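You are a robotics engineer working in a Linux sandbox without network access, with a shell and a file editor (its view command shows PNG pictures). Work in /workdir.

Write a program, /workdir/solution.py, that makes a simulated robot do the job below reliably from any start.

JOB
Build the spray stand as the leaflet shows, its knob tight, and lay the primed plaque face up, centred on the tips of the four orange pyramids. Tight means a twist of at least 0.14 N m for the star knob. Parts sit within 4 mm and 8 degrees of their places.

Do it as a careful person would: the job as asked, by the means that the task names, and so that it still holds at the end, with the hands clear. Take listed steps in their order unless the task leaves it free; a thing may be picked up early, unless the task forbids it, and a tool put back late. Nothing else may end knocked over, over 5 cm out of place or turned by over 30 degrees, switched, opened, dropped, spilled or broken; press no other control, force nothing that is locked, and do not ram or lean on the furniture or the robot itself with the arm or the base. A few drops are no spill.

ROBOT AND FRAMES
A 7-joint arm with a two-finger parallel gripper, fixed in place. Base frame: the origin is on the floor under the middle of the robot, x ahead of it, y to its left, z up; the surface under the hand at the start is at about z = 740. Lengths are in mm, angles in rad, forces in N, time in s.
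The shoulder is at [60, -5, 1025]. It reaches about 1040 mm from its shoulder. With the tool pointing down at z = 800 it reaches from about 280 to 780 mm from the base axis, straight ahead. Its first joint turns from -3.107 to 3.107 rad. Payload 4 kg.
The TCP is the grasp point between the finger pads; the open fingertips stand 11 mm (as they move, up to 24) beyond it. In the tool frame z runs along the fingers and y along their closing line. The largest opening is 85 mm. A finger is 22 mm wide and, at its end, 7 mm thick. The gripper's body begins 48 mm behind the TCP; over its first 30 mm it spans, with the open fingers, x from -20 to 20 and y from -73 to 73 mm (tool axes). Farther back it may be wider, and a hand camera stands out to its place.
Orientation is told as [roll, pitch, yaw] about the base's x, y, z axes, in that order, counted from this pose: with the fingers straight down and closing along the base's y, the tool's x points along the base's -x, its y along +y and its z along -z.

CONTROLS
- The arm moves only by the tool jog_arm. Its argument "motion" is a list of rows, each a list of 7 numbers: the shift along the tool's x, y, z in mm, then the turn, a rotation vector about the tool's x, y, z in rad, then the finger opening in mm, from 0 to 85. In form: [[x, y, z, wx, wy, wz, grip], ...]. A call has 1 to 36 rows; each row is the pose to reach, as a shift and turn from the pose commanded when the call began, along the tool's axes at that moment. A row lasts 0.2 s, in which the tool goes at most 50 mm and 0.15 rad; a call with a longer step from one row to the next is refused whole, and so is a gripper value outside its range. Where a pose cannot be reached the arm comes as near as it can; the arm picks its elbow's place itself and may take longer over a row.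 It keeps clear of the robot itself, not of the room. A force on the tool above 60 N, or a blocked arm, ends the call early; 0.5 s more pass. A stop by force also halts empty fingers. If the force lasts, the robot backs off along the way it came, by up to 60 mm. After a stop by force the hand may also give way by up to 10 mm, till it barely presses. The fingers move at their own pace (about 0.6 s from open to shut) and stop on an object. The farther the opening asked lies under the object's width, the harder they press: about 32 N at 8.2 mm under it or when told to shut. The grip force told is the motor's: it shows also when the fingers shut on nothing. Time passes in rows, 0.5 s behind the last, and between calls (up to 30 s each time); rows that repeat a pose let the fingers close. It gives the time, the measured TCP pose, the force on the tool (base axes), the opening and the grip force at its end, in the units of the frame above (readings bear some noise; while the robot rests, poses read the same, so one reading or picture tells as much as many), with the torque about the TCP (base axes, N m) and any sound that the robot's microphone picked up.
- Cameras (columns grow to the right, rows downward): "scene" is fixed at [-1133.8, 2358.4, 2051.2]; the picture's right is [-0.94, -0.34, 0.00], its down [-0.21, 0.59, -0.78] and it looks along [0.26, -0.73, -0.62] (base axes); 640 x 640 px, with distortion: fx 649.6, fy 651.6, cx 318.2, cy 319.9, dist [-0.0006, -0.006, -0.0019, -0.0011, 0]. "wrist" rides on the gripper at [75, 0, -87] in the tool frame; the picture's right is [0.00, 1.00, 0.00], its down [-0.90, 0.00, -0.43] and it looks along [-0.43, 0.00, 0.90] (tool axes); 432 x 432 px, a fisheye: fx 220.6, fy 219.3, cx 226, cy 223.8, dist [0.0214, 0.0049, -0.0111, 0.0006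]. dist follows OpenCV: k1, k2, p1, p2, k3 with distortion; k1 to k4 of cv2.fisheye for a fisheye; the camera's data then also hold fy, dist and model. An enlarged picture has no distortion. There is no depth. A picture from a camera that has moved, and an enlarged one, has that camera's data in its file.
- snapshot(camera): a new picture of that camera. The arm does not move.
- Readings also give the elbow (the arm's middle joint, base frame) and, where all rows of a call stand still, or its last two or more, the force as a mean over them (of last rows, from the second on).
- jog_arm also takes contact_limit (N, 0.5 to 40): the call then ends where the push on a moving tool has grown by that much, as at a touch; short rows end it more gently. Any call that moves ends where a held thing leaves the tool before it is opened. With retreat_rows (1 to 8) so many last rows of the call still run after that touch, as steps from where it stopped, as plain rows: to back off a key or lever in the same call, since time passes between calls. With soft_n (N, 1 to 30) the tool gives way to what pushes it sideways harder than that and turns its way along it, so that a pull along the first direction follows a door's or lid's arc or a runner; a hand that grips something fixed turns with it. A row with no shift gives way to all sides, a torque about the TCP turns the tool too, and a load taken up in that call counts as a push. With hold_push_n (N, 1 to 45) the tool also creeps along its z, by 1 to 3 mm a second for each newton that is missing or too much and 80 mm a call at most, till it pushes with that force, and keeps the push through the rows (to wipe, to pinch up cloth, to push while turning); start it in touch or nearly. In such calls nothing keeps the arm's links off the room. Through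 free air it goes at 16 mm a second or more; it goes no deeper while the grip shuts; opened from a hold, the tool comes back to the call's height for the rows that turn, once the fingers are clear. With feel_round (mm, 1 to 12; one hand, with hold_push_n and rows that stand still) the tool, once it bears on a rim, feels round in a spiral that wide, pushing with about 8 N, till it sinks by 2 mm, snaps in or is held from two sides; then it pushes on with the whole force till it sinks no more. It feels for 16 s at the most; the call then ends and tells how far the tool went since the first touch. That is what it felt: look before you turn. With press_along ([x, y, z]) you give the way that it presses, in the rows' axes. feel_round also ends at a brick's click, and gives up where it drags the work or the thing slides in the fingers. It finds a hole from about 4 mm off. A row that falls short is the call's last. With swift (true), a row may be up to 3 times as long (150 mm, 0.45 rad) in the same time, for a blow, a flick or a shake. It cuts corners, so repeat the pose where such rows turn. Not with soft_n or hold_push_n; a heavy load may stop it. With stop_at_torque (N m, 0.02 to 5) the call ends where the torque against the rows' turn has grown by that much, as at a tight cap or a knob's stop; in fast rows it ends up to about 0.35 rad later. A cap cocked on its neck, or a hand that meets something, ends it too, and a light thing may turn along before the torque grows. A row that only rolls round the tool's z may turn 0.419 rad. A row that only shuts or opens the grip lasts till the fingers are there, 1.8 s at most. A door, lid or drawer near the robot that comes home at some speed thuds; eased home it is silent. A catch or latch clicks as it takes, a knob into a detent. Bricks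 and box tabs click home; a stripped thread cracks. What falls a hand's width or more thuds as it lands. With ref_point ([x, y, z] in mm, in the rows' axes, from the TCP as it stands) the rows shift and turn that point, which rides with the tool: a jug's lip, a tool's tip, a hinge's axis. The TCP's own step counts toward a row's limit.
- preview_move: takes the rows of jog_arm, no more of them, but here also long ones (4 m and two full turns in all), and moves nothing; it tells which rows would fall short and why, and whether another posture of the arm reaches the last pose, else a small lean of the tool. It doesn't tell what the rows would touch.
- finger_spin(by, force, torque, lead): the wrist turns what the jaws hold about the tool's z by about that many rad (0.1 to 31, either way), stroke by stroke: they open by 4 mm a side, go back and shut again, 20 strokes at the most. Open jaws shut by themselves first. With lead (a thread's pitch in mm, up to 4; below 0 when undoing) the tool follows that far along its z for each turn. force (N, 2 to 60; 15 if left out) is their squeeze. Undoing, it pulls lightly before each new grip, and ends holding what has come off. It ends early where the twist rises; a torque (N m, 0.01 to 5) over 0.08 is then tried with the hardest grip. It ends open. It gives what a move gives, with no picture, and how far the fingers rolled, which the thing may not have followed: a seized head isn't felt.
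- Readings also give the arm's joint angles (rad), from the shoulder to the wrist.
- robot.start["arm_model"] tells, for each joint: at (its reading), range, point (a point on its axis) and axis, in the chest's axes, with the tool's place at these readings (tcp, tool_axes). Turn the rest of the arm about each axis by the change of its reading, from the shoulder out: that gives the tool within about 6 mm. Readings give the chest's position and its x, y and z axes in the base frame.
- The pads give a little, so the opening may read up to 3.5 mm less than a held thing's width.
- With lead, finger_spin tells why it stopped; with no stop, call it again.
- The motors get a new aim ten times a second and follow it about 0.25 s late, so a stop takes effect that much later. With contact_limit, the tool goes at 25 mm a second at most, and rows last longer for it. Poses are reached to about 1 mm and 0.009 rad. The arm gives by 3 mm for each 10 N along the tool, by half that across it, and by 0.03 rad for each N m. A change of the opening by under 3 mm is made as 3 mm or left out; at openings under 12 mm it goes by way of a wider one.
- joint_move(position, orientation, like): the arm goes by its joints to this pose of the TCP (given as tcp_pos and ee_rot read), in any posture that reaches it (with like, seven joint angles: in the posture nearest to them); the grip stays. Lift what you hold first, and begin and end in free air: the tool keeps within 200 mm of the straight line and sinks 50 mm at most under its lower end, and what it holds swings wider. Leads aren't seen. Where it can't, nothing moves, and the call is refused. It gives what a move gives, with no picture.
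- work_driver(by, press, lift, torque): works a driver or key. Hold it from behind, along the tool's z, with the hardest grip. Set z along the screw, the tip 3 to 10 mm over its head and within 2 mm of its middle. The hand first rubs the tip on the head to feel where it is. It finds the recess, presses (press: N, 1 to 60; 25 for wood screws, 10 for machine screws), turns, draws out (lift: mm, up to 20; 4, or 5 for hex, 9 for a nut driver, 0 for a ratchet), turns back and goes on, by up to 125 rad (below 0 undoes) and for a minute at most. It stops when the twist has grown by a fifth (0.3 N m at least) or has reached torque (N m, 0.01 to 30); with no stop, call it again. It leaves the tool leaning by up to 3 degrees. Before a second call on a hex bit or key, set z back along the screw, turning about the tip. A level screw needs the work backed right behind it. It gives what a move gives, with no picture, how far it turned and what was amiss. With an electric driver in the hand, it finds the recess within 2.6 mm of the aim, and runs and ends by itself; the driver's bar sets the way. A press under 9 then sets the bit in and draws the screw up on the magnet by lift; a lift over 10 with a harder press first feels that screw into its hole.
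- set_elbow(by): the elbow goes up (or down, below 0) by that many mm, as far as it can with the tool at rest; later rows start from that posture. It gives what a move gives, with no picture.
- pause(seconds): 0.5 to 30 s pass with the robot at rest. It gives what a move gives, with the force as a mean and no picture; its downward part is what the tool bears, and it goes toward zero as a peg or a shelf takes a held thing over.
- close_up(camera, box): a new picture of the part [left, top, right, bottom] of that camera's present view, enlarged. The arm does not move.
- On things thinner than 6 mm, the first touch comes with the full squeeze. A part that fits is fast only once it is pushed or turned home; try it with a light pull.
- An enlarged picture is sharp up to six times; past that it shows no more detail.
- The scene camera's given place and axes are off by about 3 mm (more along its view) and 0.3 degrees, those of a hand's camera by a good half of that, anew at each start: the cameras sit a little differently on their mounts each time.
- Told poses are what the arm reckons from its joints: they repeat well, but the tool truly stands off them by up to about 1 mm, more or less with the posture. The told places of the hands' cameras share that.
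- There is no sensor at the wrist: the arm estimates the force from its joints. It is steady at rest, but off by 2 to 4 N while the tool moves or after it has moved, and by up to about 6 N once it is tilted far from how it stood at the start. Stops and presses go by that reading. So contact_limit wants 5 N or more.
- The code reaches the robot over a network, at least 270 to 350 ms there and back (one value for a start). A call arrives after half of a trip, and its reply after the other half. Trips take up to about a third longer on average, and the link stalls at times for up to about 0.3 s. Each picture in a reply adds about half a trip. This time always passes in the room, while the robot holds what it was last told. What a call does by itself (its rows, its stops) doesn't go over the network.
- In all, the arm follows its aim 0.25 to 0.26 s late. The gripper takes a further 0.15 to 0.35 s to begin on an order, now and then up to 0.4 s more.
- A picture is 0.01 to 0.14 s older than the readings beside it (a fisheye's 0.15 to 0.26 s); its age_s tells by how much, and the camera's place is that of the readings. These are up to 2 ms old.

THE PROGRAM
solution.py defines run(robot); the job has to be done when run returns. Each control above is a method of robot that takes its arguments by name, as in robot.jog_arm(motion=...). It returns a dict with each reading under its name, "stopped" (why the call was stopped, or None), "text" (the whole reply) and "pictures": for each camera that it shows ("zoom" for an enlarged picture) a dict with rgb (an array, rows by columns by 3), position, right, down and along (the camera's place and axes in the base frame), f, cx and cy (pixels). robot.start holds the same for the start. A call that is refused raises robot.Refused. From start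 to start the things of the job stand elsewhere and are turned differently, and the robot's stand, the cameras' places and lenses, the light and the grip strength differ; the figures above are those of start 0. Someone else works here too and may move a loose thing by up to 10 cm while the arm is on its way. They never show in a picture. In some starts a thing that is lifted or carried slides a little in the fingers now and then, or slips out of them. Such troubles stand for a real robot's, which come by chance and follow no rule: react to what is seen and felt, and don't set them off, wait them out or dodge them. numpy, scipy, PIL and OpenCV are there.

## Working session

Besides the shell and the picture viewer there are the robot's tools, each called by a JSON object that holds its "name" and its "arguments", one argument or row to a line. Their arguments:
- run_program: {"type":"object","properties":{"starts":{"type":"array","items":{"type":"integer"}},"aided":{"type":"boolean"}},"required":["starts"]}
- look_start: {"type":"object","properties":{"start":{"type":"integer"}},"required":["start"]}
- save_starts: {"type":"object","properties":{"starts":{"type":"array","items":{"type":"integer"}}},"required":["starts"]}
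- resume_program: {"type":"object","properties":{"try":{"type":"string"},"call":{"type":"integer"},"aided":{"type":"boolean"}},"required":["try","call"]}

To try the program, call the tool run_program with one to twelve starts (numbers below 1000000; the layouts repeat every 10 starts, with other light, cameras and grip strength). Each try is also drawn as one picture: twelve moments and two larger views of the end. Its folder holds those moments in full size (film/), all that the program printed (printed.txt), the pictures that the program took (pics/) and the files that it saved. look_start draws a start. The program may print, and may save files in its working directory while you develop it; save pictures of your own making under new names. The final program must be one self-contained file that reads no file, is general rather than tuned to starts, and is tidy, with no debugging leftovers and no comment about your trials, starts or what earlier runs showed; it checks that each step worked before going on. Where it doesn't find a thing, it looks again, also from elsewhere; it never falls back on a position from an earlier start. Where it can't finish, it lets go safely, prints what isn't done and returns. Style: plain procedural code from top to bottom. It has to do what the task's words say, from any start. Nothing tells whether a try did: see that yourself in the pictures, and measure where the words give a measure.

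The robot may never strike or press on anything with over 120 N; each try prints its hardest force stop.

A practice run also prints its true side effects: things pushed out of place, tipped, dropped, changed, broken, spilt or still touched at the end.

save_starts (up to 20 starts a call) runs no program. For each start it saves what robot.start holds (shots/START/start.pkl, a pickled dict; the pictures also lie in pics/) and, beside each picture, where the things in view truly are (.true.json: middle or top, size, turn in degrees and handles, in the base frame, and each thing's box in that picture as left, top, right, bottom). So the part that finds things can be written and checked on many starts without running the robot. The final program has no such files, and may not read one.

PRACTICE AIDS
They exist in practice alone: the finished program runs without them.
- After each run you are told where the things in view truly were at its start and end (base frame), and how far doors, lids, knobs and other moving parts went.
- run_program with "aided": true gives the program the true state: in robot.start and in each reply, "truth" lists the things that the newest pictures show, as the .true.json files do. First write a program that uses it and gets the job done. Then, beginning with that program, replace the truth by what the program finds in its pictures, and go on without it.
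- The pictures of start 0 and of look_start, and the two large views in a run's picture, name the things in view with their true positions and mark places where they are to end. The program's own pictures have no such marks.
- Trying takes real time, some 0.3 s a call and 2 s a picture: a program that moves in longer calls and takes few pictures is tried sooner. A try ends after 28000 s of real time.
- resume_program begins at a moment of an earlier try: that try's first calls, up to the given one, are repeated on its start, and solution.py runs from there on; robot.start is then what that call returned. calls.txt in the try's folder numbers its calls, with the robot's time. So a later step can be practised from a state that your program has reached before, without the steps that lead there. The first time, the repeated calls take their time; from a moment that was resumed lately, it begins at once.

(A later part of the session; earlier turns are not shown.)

{"name": "run_program", "arguments": {
  "starts": [82,83,84,85,86,87,88,89,90,91,92,93]
}}

```text
start 82: the program ran to its end; ended at 811 s after 325 calls; force stops 0; side effects: none; picture: runs/060_start82/film.png
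truly, at the start (base frame, mm): square column middle [472.0, -624.0, 757.0], turned 9.0 degrees; blue cross arm middle [627.0, 105.0, 765.0], turned 0.0 degrees; white cross arm middle [627.0, 220.0, 771.0], turned 0.0 degrees; orange pyramid middle [552.0, 8.0, 778.0], turned 120.0 degrees; orange pyramid middle [408.0, -301.0, 763.0], turned 175.0 degrees; orange pyramid middle [773.0, -232.0, 776.0], turned 127.0 degrees; orange pyramid middle [757.0, -42.0, 778.0], turned -161.0 degrees; primed plaque middle [672.0, -460.0, 784.0], turned -90.0 degrees; star knob middle [424.0, -417.0, 749.0], turned -27.0 degrees; stand foot middle [627.0, -150.0, 807.0], turned -90.0 degrees; spray kit board middle [627.0, -150.0, 757.0], turned -90.0 degrees
truly, at the end (base frame, mm): blue cross arm middle [628.0, -150.0, 825.0], turned -45.0 degrees; white cross arm middle [628.0, -150.0, 831.0], turned 45.0 degrees; orange pyramid middle [565.0, -92.0, 853.0], turned 150.0 degrees; orange pyramid middle [678.0, -206.0, 853.0], turned 150.0 degrees; orange pyramid middle [565.0, -207.0, 853.0], turned 150.0 degrees; orange pyramid middle [678.0, -93.0, 853.0], turned 149.0 degrees; primed plaque middle [628.0, -150.0, 886.0], turned -90.0 degrees; star knob middle [627.0, -150.0, 856.0], turned -89.0 degrees; stand foot middle [627.0, -150.0, 807.0], turned -90.0 degrees; spray kit board middle [627.0, -150.0, 757.0], turned -90.0 degrees
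Done: the stand is built, its knob is tight and the plaque lies on the pyramids.

start 83: the program ran to its end; ended at 985 s after 418 calls; force stops 0; side effects: none; picture: runs/060_start83/film.png
truly, at the start (base frame, mm): square column middle [490.0, -262.0, 780.0], turned -36.0 degrees; blue cross arm middle [627.0, 205.0, 765.0], turned 0.0 degrees; white cross arm middle [627.0, 320.0, 771.0], turned 0.0 degrees; orange pyramid middle [552.0, 108.0, 778.0], turned 120.0 degrees; orange pyramid middle [497.0, 16.0, 778.0], turned -2.0 degrees; orange pyramid middle [659.0, -198.0, 778.0], turned -103.0 degrees; orange pyramid middle [697.0, 83.0, 778.0], turned -39.0 degrees; primed plaque middle [672.0, -360.0, 784.0], turned -90.0 degrees; star knob middle [452.0, -334.0, 752.0], turned 70.0 degrees
truly, at the end (base frame, mm): blue cross arm middle [627.0, -51.0, 825.0], turned -45.0 degrees; white cross arm middle [627.0, -51.0, 831.0], turned 45.0 degrees; orange pyramid middle [564.0, -108.0, 853.0], turned 149.0 degrees; orange pyramid middle [574.0, 11.0, 853.0], turned 30.0 degrees; orange pyramid middle [687.0, -113.0, 853.0], turned -90.0 degrees; orange pyramid middle [687.0, 0.0, 853.0], turned -90.0 degrees; primed plaque middle [627.0, -51.0, 886.0], turned -90.0 degrees; star knob middle [627.0, -50.0, 856.0], turned 139.0 degrees; stand foot middle [627.0, -50.0, 807.0], turned -90.0 degrees; spray kit board middle [627.0, -50.0, 757.0], turned -90.0 degrees
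Setback: the blue arm slipped in the fingers.
Setback: the pyramid is not where it was.
Done: the stand is built, its knob is tight and the plaque lies on the pyramids.

start 84: the program ran to its end; ended at 898 s after 357 calls; force stops 0; side effects: none; picture: runs/060_start84/film.png
truly, at the start (base frame, mm): square column middle [505.0, -440.0, 780.0], turned -54.0 degrees; blue cross arm middle [627.0, 55.0, 765.0], turned 0.0 degrees; white cross arm middle [627.0, 170.0, 771.0], turned 0.0 degrees; orange pyramid middle [552.0, -42.0, 778.0], turned 120.0 degrees; orange pyramid middle [457.0, -223.0, 774.0], turned 66.0 degrees; orange pyramid middle [663.0, -330.0, 778.0], turned -108.0 degrees; orange pyramid middle [734.0, -54.0, 778.0], turned -121.0 degrees; primed plaque middle [672.0, -510.0, 784.0], turned -90.0 degrees; star knob middle [457.0, -521.0, 757.0], turned 109.0 degrees; stand foot middle [627.0, -200.0, 807.0], turned -90.0 degrees; spray kit board middle [627.0, -200.0, 757.0], turned -90.0 degrees
truly, at the end (base frame, mm): square column middle [627.0, -199.0, 790.0], turned -135.0 degrees; blue cross arm middle [628.0, -200.0, 825.0], turned -45.0 degrees; white cross arm middle [628.0, -200.0, 831.0], turned 45.0 degrees; orange pyramid middle [565.0, -143.0, 853.0], turned 150.0 degrees; orange pyramid middle [686.0, -262.0, 853.0], turned -90.0 degrees; orange pyramid middle [565.0, -256.0, 853.0], turned 150.0 degrees; orange pyramid middle [677.0, -143.0, 853.0], turned 150.0 degrees; primed plaque middle [627.0, -201.0, 886.0], turned -90.0 degrees; star knob middle [627.0, -200.0, 856.0], turned 24.0 degrees; stand foot middle [627.0, -200.0, 807.0], turned -90.0 degrees; spray kit board middle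 [627.0, -200.0, 757.0], turned -90.0 degrees
truly, parts that move: brown carton front bottom flap turns from 90 (shut) to 0 (open) degrees: 0 at the start, 0 to 0 on the way, 0 at the end
Setback: the blue arm is not where it was.
Done: the stand is built, its knob is tight and the plaque lies on the pyramids.

start 85: the program ran to its end; ended at 1169 s after 490 calls; force stops 0; side effects: none; picture: runs/060_start85/film.png
truly, at the start (base frame, mm): square column middle [424.0, -335.0, 757.0], turned 110.0 degrees; blue cross arm middle [627.0, 255.0, 765.0], turned 0.0 degrees; white cross arm middle [627.0, 370.0, 771.0], turned 0.0 degrees; orange pyramid middle [552.0, 158.0, 778.0], turned 120.0 degrees; orange pyramid middle [504.0, 25.0, 778.0], turned -104.0 degrees; orange pyramid middle [752.0, -157.0, 778.0], turned 21.0 degrees; orange pyramid middle [762.0, -27.0, 778.0], turned -90.0 degrees; primed plaque middle [672.0, -310.0, 784.0], turned -90.0 degrees; star knob middle [523.0, -435.0, 753.0], turned -9.0 degrees; stand foot middle [627.0, 0.0, 807.0], turned -90.0 degrees; spray kit board middle [627.0, 0.0, 757.0], turned -90.0 degrees
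truly, at the end (base frame, mm): square column middle [627.0, 1.0, 790.0], turned -135.0 degrees; blue cross arm middle [628.0, 1.0, 825.0], turned -45.0 degrees; white cross arm middle [627.0, 1.0, 831.0], turned 45.0 degrees; orange pyramid middle [679.0, 57.0, 853.0], turned 150.0 degrees; orange pyramid middle [574.0, 52.0, 853.0], turned -91.0 degrees; orange pyramid middle [689.0, -51.0, 853.0], turned 30.0 degrees; orange pyramid middle [564.0, -56.0, 853.0], turned 150.0 degrees; primed plaque middle [629.0, 0.0, 886.0], turned -91.0 degrees; star knob middle [627.0, 0.0, 856.0], turned -27.0 degrees; stand foot middle [627.0, 0.0, 807.0], turned -90.0 degrees; spray kit board middle [627.0, 0.0, 757.0], turned -90.0 degrees
truly, parts that move: brown carton right bottom flap turns from 90 (shut) to 0 (open) degrees: -0 at the start, -0 to -0 on the way, -0 at the end; brown carton back bottom flap turns from 90 (shut) to 0 (open) degrees: 0 at the start, 0 to 0 on the way, 0 at the end; brown carton back wall turns from 90 (shut) to 0 (open) degrees: 178 at the start, 178 to 178 on the way, 178 at the end; brown carton left wall turns from 90 (shut) to 0 (open) degrees: 2 at the start, 2 to 2 on the way, 2 at the end; brown carton front bottom flap turns from 90 (shut) to 0 (open) degrees: 0 at the start, 0 to 0 on the way, 0 at the end; brown carton left bottom flap turns from 90 (shut) to 0 (open) degrees: 0 at the start, 0 to 0 on the way, 0 at the end
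Setback: the column slipped in the fingers.
Setback: the pyramid slipped in the fingers.
Setback: the pyramid slipped in the fingers.
Setback: the pyramid slipped in the fingers.
Done: the stand is built, its knob is tight and the plaque lies on the pyramids.

start 86: the program ran to its end; ended at 891 s after 378 calls; force stops 0; side effects: none; picture: runs/060_start86/film.png
truly, at the start (base frame, mm): square column middle [438.0, -304.0, 765.0], turned -166.0 degrees; blue cross arm middle [627.0, 205.0, 765.0], turned 0.0 degrees; white cross arm middle [627.0, 320.0, 771.0], turned 0.0 degrees; orange pyramid middle [552.0, 108.0, 778.0], turned 120.0 degrees; orange pyramid middle [410.0, -105.0, 763.0], turned 141.0 degrees; orange pyramid middle [771.0, -84.0, 778.0], turned -81.0 degrees; orange pyramid middle [689.0, 70.0, 778.0], turned -75.0 degrees; primed plaque middle [672.0, -360.0, 784.0], turned -90.0 degrees; star knob middle [453.0, -436.0, 753.0], turned 88.0 degrees; stand foot middle [627.0, -50.0, 807.0], turned -90.0 degrees; spray kit board middle [627.0, -50.0, 757.0], turned -90.0 degrees
truly, at the end (base frame, mm): square column middle [626.0, -50.0, 790.0], turned 135.0 degrees; blue cross arm middle [626.0, -50.0, 825.0], turned -45.0 degrees; white cross arm middle [626.0, -50.0, 831.0], turned 45.0 degrees; orange pyramid middle [676.0, 7.0, 853.0], turned 150.0 degrees; orange pyramid middle [573.0, -101.0, 853.0], turned 30.0 degrees; orange pyramid middle [686.0, -111.0, 853.0], turned -90.0 degrees; orange pyramid middle [573.0, 1.0, 853.0], turned -90.0 degrees; primed plaque middle [627.0, -51.0, 886.0], turned -90.0 degrees; star knob middle [627.0, -50.0, 856.0], turned 33.0 degrees; stand foot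 middle [627.0, -50.0, 807.0], turned -90.0 degrees; spray kit board middle [627.0, -50.0, 757.0], turned -90.0 degrees
Setback: the white arm slipped in the fingers.
Done: the stand is built, its knob is tight and the plaque lies on the pyramids.

start 87: the program ran to its end; ended at 834 s after 349 calls; force stops 0; side effects: none; picture: runs/060_start87/film.png
truly, at the start (base frame, mm): square column middle [410.0, -478.0, 757.0], turned -119.0 degrees; blue cross arm middle [627.0, 105.0, 765.0], turned 0.0 degrees; white cross arm middle [627.0, 220.0, 771.0], turned 0.0 degrees; orange pyramid middle [552.0, 8.0, 778.0], turned 120.0 degrees; orange pyramid middle [509.0, -108.0, 778.0], turned 15.0 degrees; orange pyramid middle [743.0, -277.0, 778.0], turned -167.0 degrees; orange pyramid middle [596.0, -269.0, 778.0], turned -148.0 degrees; primed plaque middle [672.0, -460.0, 784.0], turned -90.0 degrees; star knob middle [449.0, -373.0, 749.0], turned -50.0 degrees; stand foot middle [627.0, -150.0, 807.0], turned -90.0 degrees; spray kit board middle [627.0, -150.0, 757.0], turned -90.0 degrees
truly, at the end (base frame, mm): square column middle [628.0, -150.0, 790.0], turned 135.0 degrees; blue cross arm middle [627.0, -150.0, 825.0], turned -45.0 degrees; white cross arm middle [627.0, -150.0, 831.0], turned 45.0 degrees; orange pyramid middle [677.0, -93.0, 853.0], turned 150.0 degrees; orange pyramid middle [573.0, -201.0, 853.0], turned 30.0 degrees; orange pyramid middle [677.0, -206.0, 853.0], turned 150.0 degrees; orange pyramid middle [572.0, -101.0, 853.0], turned -90.0 degrees; primed plaque middle [628.0, -150.0, 886.0], turned -90.0 degrees; star knob middle [627.0, -150.0, 856.0], turned -86.0 degrees; stand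 foot middle [627.0, -150.0, 807.0], turned -90.0 degrees; spray kit board middle [627.0, -150.0, 757.0], turned -90.0 degrees
truly, parts that move: brown carton front bottom flap turns from 90 (shut) to 0 (open) degrees: 0 at the start, 0 to 0 on the way, 0 at the end
Done: the stand is built, its knob is tight and the plaque lies on the pyramids.

start 88: the program ran to its end; ended at 771 s after 331 calls; force stops 0; side effects: none; picture: runs/060_start88/film.png
truly, at the start (base frame, mm): square column middle [27.0, -643.0, 765.0], turned -111.0 degrees; blue cross arm middle [553.0, -405.0, 765.0], turned -45.0 degrees; white cross arm middle [634.0, -323.0, 771.0], turned -45.0 degrees; orange pyramid middle [431.0, -420.0, 778.0], turned 75.0 degrees; orange pyramid middle [161.0, -596.0, 778.0], turned 89.0 degrees; orange pyramid middle [435.0, -695.0, 778.0], turned -136.0 degrees; orange pyramid middle [507.0, -497.0, 778.0], turned 146.0 degrees; primed plaque middle [185.0, -836.0, 784.0], turned -135.0 degrees; star knob middle [17.0, -724.0, 764.0], turned -159.0 degrees; stand foot middle [373.0, -585.0, 807.0], turned -135.0 degrees; spray kit board middle [373.0, -585.0, 757.0], turned -135.0 degrees
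truly, at the end (base frame, mm): blue cross arm middle [373.0, -585.0, 825.0], turned -90.0 degrees; white cross arm middle [373.0, -585.0, 831.0], turned 0.0 degrees; orange pyramid middle [369.0, -502.0, 853.0], turned 105.0 degrees; orange pyramid middle [369.0, -660.0, 853.0], turned 105.0 degrees; orange pyramid middle [299.0, -583.0, 853.0], turned -15.0 degrees; orange pyramid middle [450.0, -580.0, 853.0], turned 106.0 degrees; primed plaque middle [373.0, -585.0, 886.0], turned -135.0 degrees; star knob middle [373.0, -585.0, 856.0], turned -113.0 degrees; stand foot middle [373.0, -585.0, 807.0], turned -135.0 degrees; spray kit board middle [373.0, -585.0, 757.0], turned -135.0 degrees
Done: the stand is built, its knob is tight and the plaque lies on the pyramids.

start 89: the program ran to its end; ended at 843 s after 352 calls; force stops 0; side effects: none; picture: runs/060_start89/film.png
truly, at the start (base frame, mm): square column middle [152.0, -520.0, 765.0], turned -80.0 degrees; blue cross arm middle [624.0, -334.0, 765.0], turned -45.0 degrees; white cross arm middle [705.0, -252.0, 771.0], turned -45.0 degrees; orange pyramid middle [502.0, -349.0, 778.0], turned 75.0 degrees; orange pyramid middle [341.0, -353.0, 767.0], turned 77.0 degrees; orange pyramid middle [458.0, -673.0, 778.0], turned -135.0 degrees; orange pyramid middle [572.0, -459.0, 778.0], turned 24.0 degrees; primed plaque middle [256.0, -765.0, 784.0], turned -135.0 degrees; star knob middle [149.0, -715.0, 764.0], turned -7.0 degrees
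truly, at the end (base frame, mm): square column middle [444.0, -514.0, 790.0], turned 180.0 degrees; blue cross arm middle [444.0, -515.0, 825.0], turned -90.0 degrees; white cross arm middle [444.0, -515.0, 831.0], turned 0.0 degrees; orange pyramid middle [520.0, -511.0, 853.0], turned 106.0 degrees; orange pyramid middle [450.0, -593.0, 853.0], turned -15.0 degrees; orange pyramid middle [370.0, -514.0, 853.0], turned -14.0 degrees; orange pyramid middle [449.0, -433.0, 853.0], turned -15.0 degrees; primed plaque middle [444.0, -515.0, 886.0], turned -135.0 degrees; star knob middle [443.0, -514.0, 856.0], turned -179.0 degrees; stand foot middle [443.0, -514.0, 807.0], turned -135.0 degrees; spray kit board middle [443.0, -514.0, 757.0], turned -135.0 degrees
truly, parts that move: brown carton right bottom flap turns from 90 (shut) to 0 (open) degrees: -0 at the start, -0 to -0 on the way, -0 at the end; brown carton back wall turns from 90 (shut) to 0 (open) degrees: 178 at the start, 178 to 178 on the way, 178 at the end; brown carton back bottom flap turns from 90 (shut) to 0 (open) degrees: 0 at the start, 0 to 0 on the way, 0 at the end; brown carton left wall turns from 90 (shut) to 0 (open) degrees: 2 at the start, 2 to 2 on the way, 2 at the end; brown carton front bottom flap turns from 90 (shut) to 0 (open) degrees: 0 at the start, 0 to 0 on the way, 0 at the end; brown carton left bottom flap turns from 90 (shut) to 0 (open) degrees: 0 at the start, 0 to 0 on the way, 0 at the end
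Done: the stand is built, its knob is tight and the plaque lies on the pyramids.

start 90: the program ran to its end; ended at 809 s after 337 calls; force stops 0; side effects: none; picture: runs/060_start90/film.png
truly, at the start (base frame, mm): square column middle [512.0, -385.0, 780.0], turned 33.0 degrees; blue cross arm middle [627.0, 205.0, 765.0], turned 0.0 degrees; white cross arm middle [627.0, 320.0, 771.0], turned 0.0 degrees; orange pyramid middle [552.0, 108.0, 778.0], turned 120.0 degrees; orange pyramid middle [448.0, -72.0, 767.0], turned 117.0 degrees; orange pyramid middle [766.0, -223.0, 778.0], turned -58.0 degrees; orange pyramid middle [690.0, 74.0, 778.0], turned 121.0 degrees; primed plaque middle [672.0, -360.0, 784.0], turned -90.0 degrees; star knob middle [431.0, -427.0, 749.0], turned 26.0 degrees; stand foot middle [627.0, -50.0, 807.0], turned -90.0 degrees; spray kit board middle [627.0, -50.0, 757.0], turned -90.0 degrees
truly, at the end (base frame, mm): blue cross arm middle [628.0, -50.0, 825.0], turned -45.0 degrees; white cross arm middle [628.0, -50.0, 831.0], turned 45.0 degrees; orange pyramid middle [678.0, 8.0, 853.0], turned 150.0 degrees; orange pyramid middle [574.0, -111.0, 853.0], turned -90.0 degrees; orange pyramid middle [687.0, -112.0, 853.0], turned -90.0 degrees; orange pyramid middle [574.0, 12.0, 853.0], turned 30.0 degrees; primed plaque middle [628.0, -50.0, 886.0], turned -90.0 degrees; star knob middle [627.0, -50.0, 856.0], turned -88.0 degrees; stand foot middle [627.0, -50.0, 807.0], turned -90.0 degrees; spray kit board middle [627.0, -50.0, 757.0], turned -90.0 degrees
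Setback: the column slipped in the fingers.
Done: the stand is built, its knob is tight and the plaque lies on the pyramids.

start 91: the program ran to its end; ended at 860 s after 364 calls; force stops 0; side effects: none; picture: runs/060_start91/film.png
truly, at the start (base frame, mm): square column middle [416.0, -354.0, 765.0], turned -171.0 degrees; blue cross arm middle [627.0, 205.0, 765.0], turned 0.0 degrees; white cross arm middle [627.0, 320.0, 771.0], turned 0.0 degrees; orange pyramid middle [552.0, 108.0, 778.0], turned 120.0 degrees; orange pyramid middle [512.0, -47.0, 778.0], turned -174.0 degrees; orange pyramid middle [709.0, -222.0, 778.0], turned 15.0 degrees; orange pyramid middle [747.0, -63.0, 778.0], turned -157.0 degrees; primed plaque middle [672.0, -360.0, 784.0], turned -90.0 degrees; star knob middle [436.0, -277.0, 749.0], turned 95.0 degrees; stand foot middle [627.0, -50.0, 807.0], turned -90.0 degrees; spray kit board middle [627.0, -50.0, 757.0], turned -90.0 degrees
truly, at the end (base frame, mm): square column middle [627.0, -50.0, 790.0], turned 135.0 degrees; blue cross arm middle [627.0, -50.0, 825.0], turned -45.0 degrees; white cross arm middle [628.0, -50.0, 831.0], turned 45.0 degrees; orange pyramid middle [678.0, 6.0, 853.0], turned 150.0 degrees; orange pyramid middle [565.0, -105.0, 853.0], turned 150.0 degrees; orange pyramid middle [686.0, -101.0, 853.0], turned 30.0 degrees; orange pyramid middle [574.0, 2.0, 853.0], turned -89.0 degrees; primed plaque middle [627.0, -50.0, 886.0], turned -90.0 degrees; star knob middle [627.0, -50.0, 856.0], turned 33.0 degrees; stand foot middle [627.0, -50.0, 807.0], turned -90.0 degrees; spray kit board middle [627.0, -50.0, 757.0], turned -90.0 degrees
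truly, parts that move: brown carton right bottom flap turns from 90 (shut) to 0 (open) degrees: -0 at the start, -0 to -0 on the way, -0 at the end; brown carton front bottom flap turns from 90 (shut) to 0 (open) degrees: 0 at the start, 0 to 0 on the way, 0 at the end
Setback: the pyramid slipped in the fingers.
Setback: the pyramid slipped in the fingers.
Done: the stand is built, its knob is tight and the plaque lies on the pyramids.

start 92: the program ran to its end; ended at 774 s after 319 calls; force stops 0; side effects: none; picture: runs/060_start92/film.png
truly, at the start (base frame, mm): square column middle [472.0, -624.0, 757.0], turned 9.0 degrees; blue cross arm middle [627.0, 105.0, 765.0], turned 0.0 degrees; white cross arm middle [627.0, 220.0, 771.0], turned 0.0 degrees; orange pyramid middle [552.0, 8.0, 778.0], turned 120.0 degrees; orange pyramid middle [408.0, -301.0, 763.0], turned 175.0 degrees; orange pyramid middle [773.0, -232.0, 776.0], turned 127.0 degrees; orange pyramid middle [757.0, -42.0, 778.0], turned -161.0 degrees; primed plaque middle [672.0, -460.0, 784.0], turned -90.0 degrees; star knob middle [424.0, -417.0, 749.0], turned -27.0 degrees; stand foot middle [627.0, -150.0, 807.0], turned -90.0 degrees; spray kit board middle [627.0, -150.0, 757.0], turned -90.0 degrees
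truly, at the end (base frame, mm): square column middle [627.0, -150.0, 790.0], turned -45.0 degrees; blue cross arm middle [626.0, -150.0, 825.0], turned -45.0 degrees; white cross arm middle [627.0, -150.0, 831.0], turned 45.0 degrees; orange pyramid middle [564.0, -94.0, 853.0], turned 150.0 degrees; orange pyramid middle [677.0, -207.0, 853.0], turned 150.0 degrees; orange pyramid middle [565.0, -206.0, 853.0], turned 150.0 degrees; orange pyramid middle [677.0, -93.0, 853.0], turned 150.0 degrees; primed plaque middle [628.0, -150.0, 886.0], turned -90.0 degrees; star knob middle [627.0, -150.0, 856.0], turned 70.0 degrees; stand foot middle [627.0, -150.0, 807.0], turned -90.0 degrees; spray kit board middle [627.0, -150.0, 757.0], turned -90.0 degrees
Done: the stand is built, its knob is tight and the plaque lies on the pyramids.

start 93: the program ran to its end; ended at 828 s after 345 calls; force stops 0; side effects: none; picture: runs/060_start93/film.png
truly, at the start (base frame, mm): square column middle [490.0, -262.0, 780.0], turned -36.0 degrees; blue cross arm middle [627.0, 205.0, 765.0], turned 0.0 degrees; white cross arm middle [627.0, 320.0, 771.0], turned 0.0 degrees; orange pyramid middle [552.0, 108.0, 778.0], turned 120.0 degrees; orange pyramid middle [497.0, 16.0, 778.0], turned -2.0 degrees; orange pyramid middle [659.0, -198.0, 778.0], turned -103.0 degrees; orange pyramid middle [697.0, 83.0, 778.0], turned -39.0 degrees; primed plaque middle [672.0, -360.0, 784.0], turned -90.0 degrees; star knob middle [452.0, -334.0, 752.0], turned 70.0 degrees; stand foot middle [627.0, -50.0, 807.0], turned -90.0 degrees; spray kit board middle [627.0, -50.0, 757.0], turned -90.0 degrees; packing board middle [507.0, -265.0, 607.0], turned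 -90.0 degrees
truly, at the end (base frame, mm): square column middle [628.0, -50.0, 790.0], turned -45.0 degrees; blue cross arm middle [628.0, -50.0, 825.0], turned -45.0 degrees; white cross arm middle [628.0, -50.0, 831.0], turned 45.0 degrees; orange pyramid middle [566.0, -106.0, 853.0], turned 150.0 degrees; orange pyramid middle [575.0, 12.0, 853.0], turned 30.0 degrees; orange pyramid middle [687.0, -112.0, 853.0], turned -90.0 degrees; orange pyramid middle [688.0, 1.0, 853.0], turned -89.0 degrees; primed plaque middle [628.0, -51.0, 886.0], turned -90.0 degrees; star knob middle [627.0, -50.0, 856.0], turned -167.0 degrees; stand foot middle [627.0, -50.0, 807.0], turned -90.0 degrees; spray kit board middle [627.0, -50.0, 757.0], turned -90.0 degrees
truly, parts that move: brown carton right bottom flap turns from 90 (shut) to 0 (open) degrees: -0 at the start, -0 to -0 on the way, -0 at the end; brown carton back bottom flap turns from 90 (shut) to 0 (open) degrees: 0 at the start, 0 to 0 on the way, 0 at the end; brown carton back wall turns from 90 (shut) to 0 (open) degrees: 178 at the start, 178 to 178 on the way, 178 at the end; brown carton front bottom flap turns from 90 (shut) to 0 (open) degrees: 0 at the start, 0 to 0 on the way, 0 at the end; brown carton left bottom flap turns from 90 (shut) to 0 (open) degrees: 0 at the start, 0 to 0 on the way, 0 at the end; brown carton left wall turns from 90 (shut) to 0 (open) degrees: 2 at the start, 2 to 2 on the way, 2 at the end
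Setback: the knob slipped in the fingers.
Done: the stand is built, its knob is tight and the plaque lies on the pyramids.
```

View /workdir/runs/060_start85/film.png

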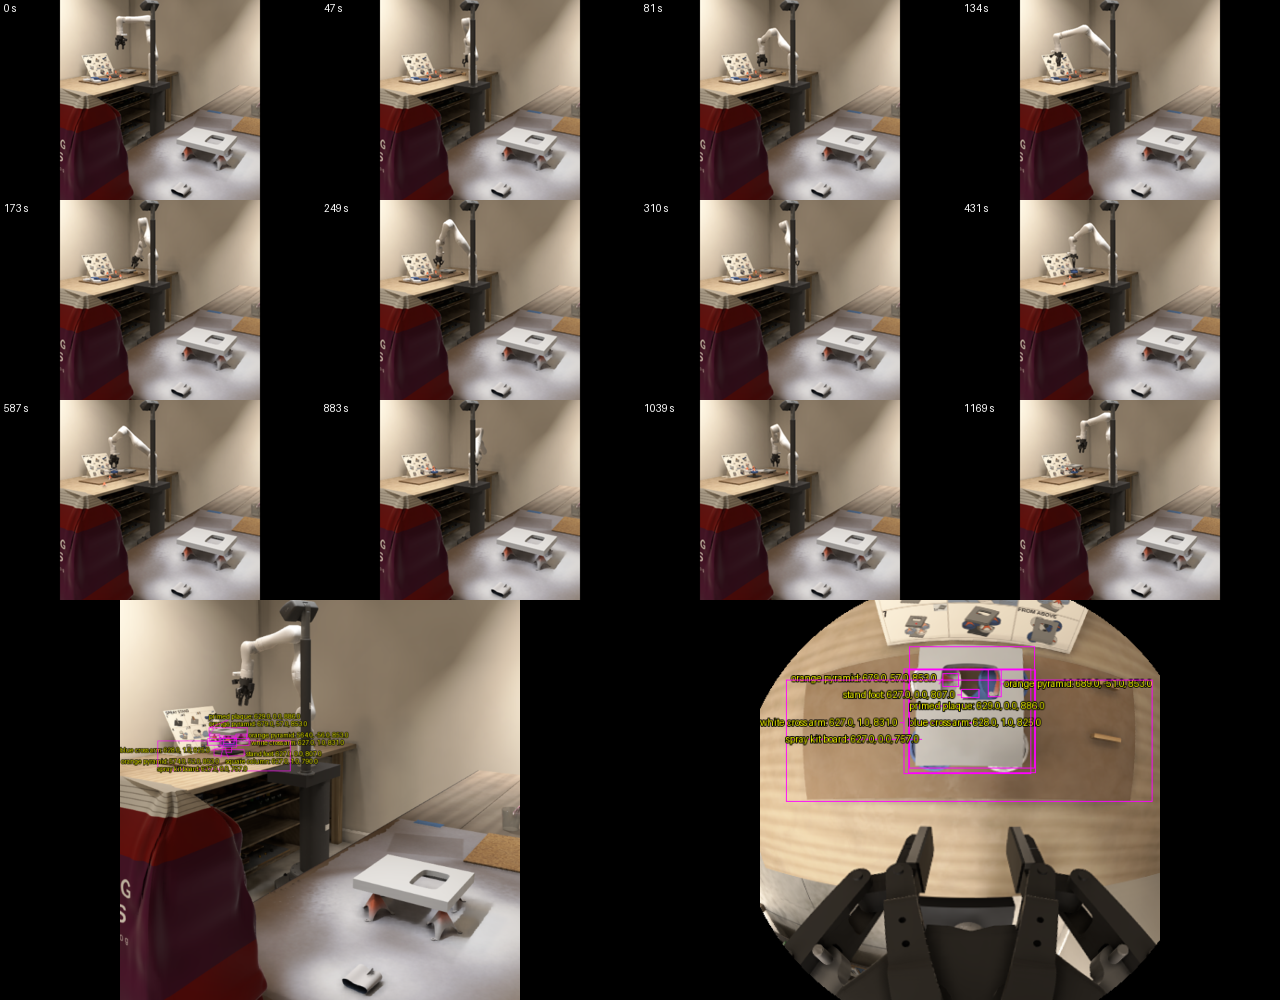

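```bash
cd /workdir; for s in 83 85 91 93; do echo == $s; grep -n "SLIP\|PRINT\|STEP\|thud" runs/060_start$s/log.txt | cut -c1-150 | grep -v "slip_over\|screw_on\|lay_pl"; done; for f in runs/060_*/log.txt; do echo "$f: $(grep ' spin ' $f | sed -E 's/.*\} \[([0-9.-]+), ([0-9.-]+), ([0-9.]+)\] ([0-9.]+) (.{0,12}).*/\3/' | tr '\n' ';') $(grep -c 'torque asked' $f)"; done
```

```text
== 83
49:  221 ==== STEP park ['pyramid'] after call 107
74:  274 SLIP at [640.8, 88.1, 858.3] gap 0.0 stopped in row 10: the held thing left the tool; the commanded pose is now the measured one
75:  276 PRINT Setback: the blue arm slipped in the fingers. [call 136]
76:  276 ==== STEP put_down [] after call 136
126:  467 ==== STEP park ['knob'] after call 238
165:  775 ==== STEP set_pyramids [] after call 301
181:  810 ==== STEP park ['pyramid'] after call 321
185:  821 PRINT Setback: the pyramid is not where it was. [call 325]
187:  828 ==== STEP set_pyramids [] after call 329
244:  984 PRINT Done: the stand is built, its knob is tight and the plaque lies on the pyramids. [call 418]
== 85
34:  165 SLIP at [527.4, -219.8, 828.8] gap 0.0 stopped in row 12: the held thing left the tool; the commanded pose is now the measured one
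35:  168 PRINT Setback: the column slipped in the fingers. [call 75]
36:  168 ==== STEP put_down [] after call 75
60:  273 ==== STEP park ['pyramid'] after call 127
75:  313 ==== STEP park ['pyramid'] after call 147
128:  447 ==== STEP park ['knob'] after call 223
166:  748 ==== STEP set_pyramids [] after call 285
217:  885 SLIP at [535.8, -199.2, 822.4] gap 5.1 stopped in row 16: the held thing left the tool; the commanded pose is now the measured one
218:  889 PRINT Setback: the pyramid slipped in the fingers. [call 358]
219:  889 ==== STEP put_down [] after call 358
220:  891 SLIP at [487.3, -294.7, 810.0] gap 0.0 stopped in row 7: the held thing left the tool; the commanded pose is now the measured one
222:  897 PRINT Setback: the pyramid slipped in the fingers. [call 362]
228:  960 ==== STEP set_pyramids [] after call 390
230:  960 ==== STEP park ['pyramid'] after call 390
253: 1028 SLIP at [487.9, -372.6, 814.9] gap 0.0 stopped in row 9: the held thing left the tool; the commanded pose is now the measured one
254: 1030 PRINT Setback: the pyramid slipped in the fingers. [call 422]
255: 1030 ==== STEP put_down [] after call 422
261: 1078 ==== STEP set_pyramids [] after call 444
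290: 1168 PRINT Done: the stand is built, its knob is tight and the plaque lies on the pyramids. [call 490]
== 91
43:  178 ==== STEP park ['pyramid'] after call 89
57:  215 ==== STEP park ['pyramid'] after call 109
65:  236 SLIP at [413.1, 402.9, 807.3] gap 0.0 stopped in row 19: the held thing left the tool; the commanded pose is now the measured one
66:  241 PRINT Setback: the pyramid slipped in the fingers. [call 119]
67:  241 ==== STEP put_down [] after call 119
133:  602 ==== STEP set_pyramids [] after call 223
183:  728 SLIP at [461.5, 342.2, 809.8] gap 20.0 stopped in row 7: the held thing left the tool; the commanded pose is now the measured one
184:  730 PRINT Setback: the pyramid slipped in the fingers. [call 295]
185:  730 ==== STEP put_down [] after call 295
191:  776 ==== STEP set_pyramids [] after call 317
220:  860 PRINT Done: the stand is built, its knob is tight and the plaque lies on the pyramids. [call 364]
== 93
42:  175 ==== STEP park ['pyramid'] after call 91
108:  339 SLIP at [569.6, -189.9, 853.7] gap 0.0 stopped in row 20: the held thing left the tool; the commanded pose is now the measured one
109:  344 PRINT Setback: the knob slipped in the fingers. [call 179]
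110:  344 ==== STEP put_down [] after call 179
140:  632 ==== STEP set_pyramids [] after call 235
211:  828 PRINT Done: the stand is built, its knob is tight and the plaque lies on the pyramids. [call 345]
runs/060_start82/log.txt: 881.4;878.0;875.7; 1
runs/060_start83/log.txt: 880.7;880.0;877.4; 1
runs/060_start84/log.txt: 881.8;880.1;879.5; 1
runs/060_start85/log.txt: 880.4;879.2;877.0; 1
runs/060_start86/log.txt: 882.7;879.3;877.9; 1
runs/060_start87/log.txt: 881.2;880.0;876.5; 1
runs/060_start88/log.txt: 882.3;878.5;877.8; 1
runs/060_start89/log.txt: 881.1;878.1;876.3; 1
runs/060_start90/log.txt: 882.5;879.9;878.0; 1
runs/060_start91/log.txt: 881.8;879.6;876.6; 1
runs/060_start92/log.txt: 881.4;878.1;877.0; 1
runs/060_start93/log.txt: 882.5;880.2;877.9; 1
```

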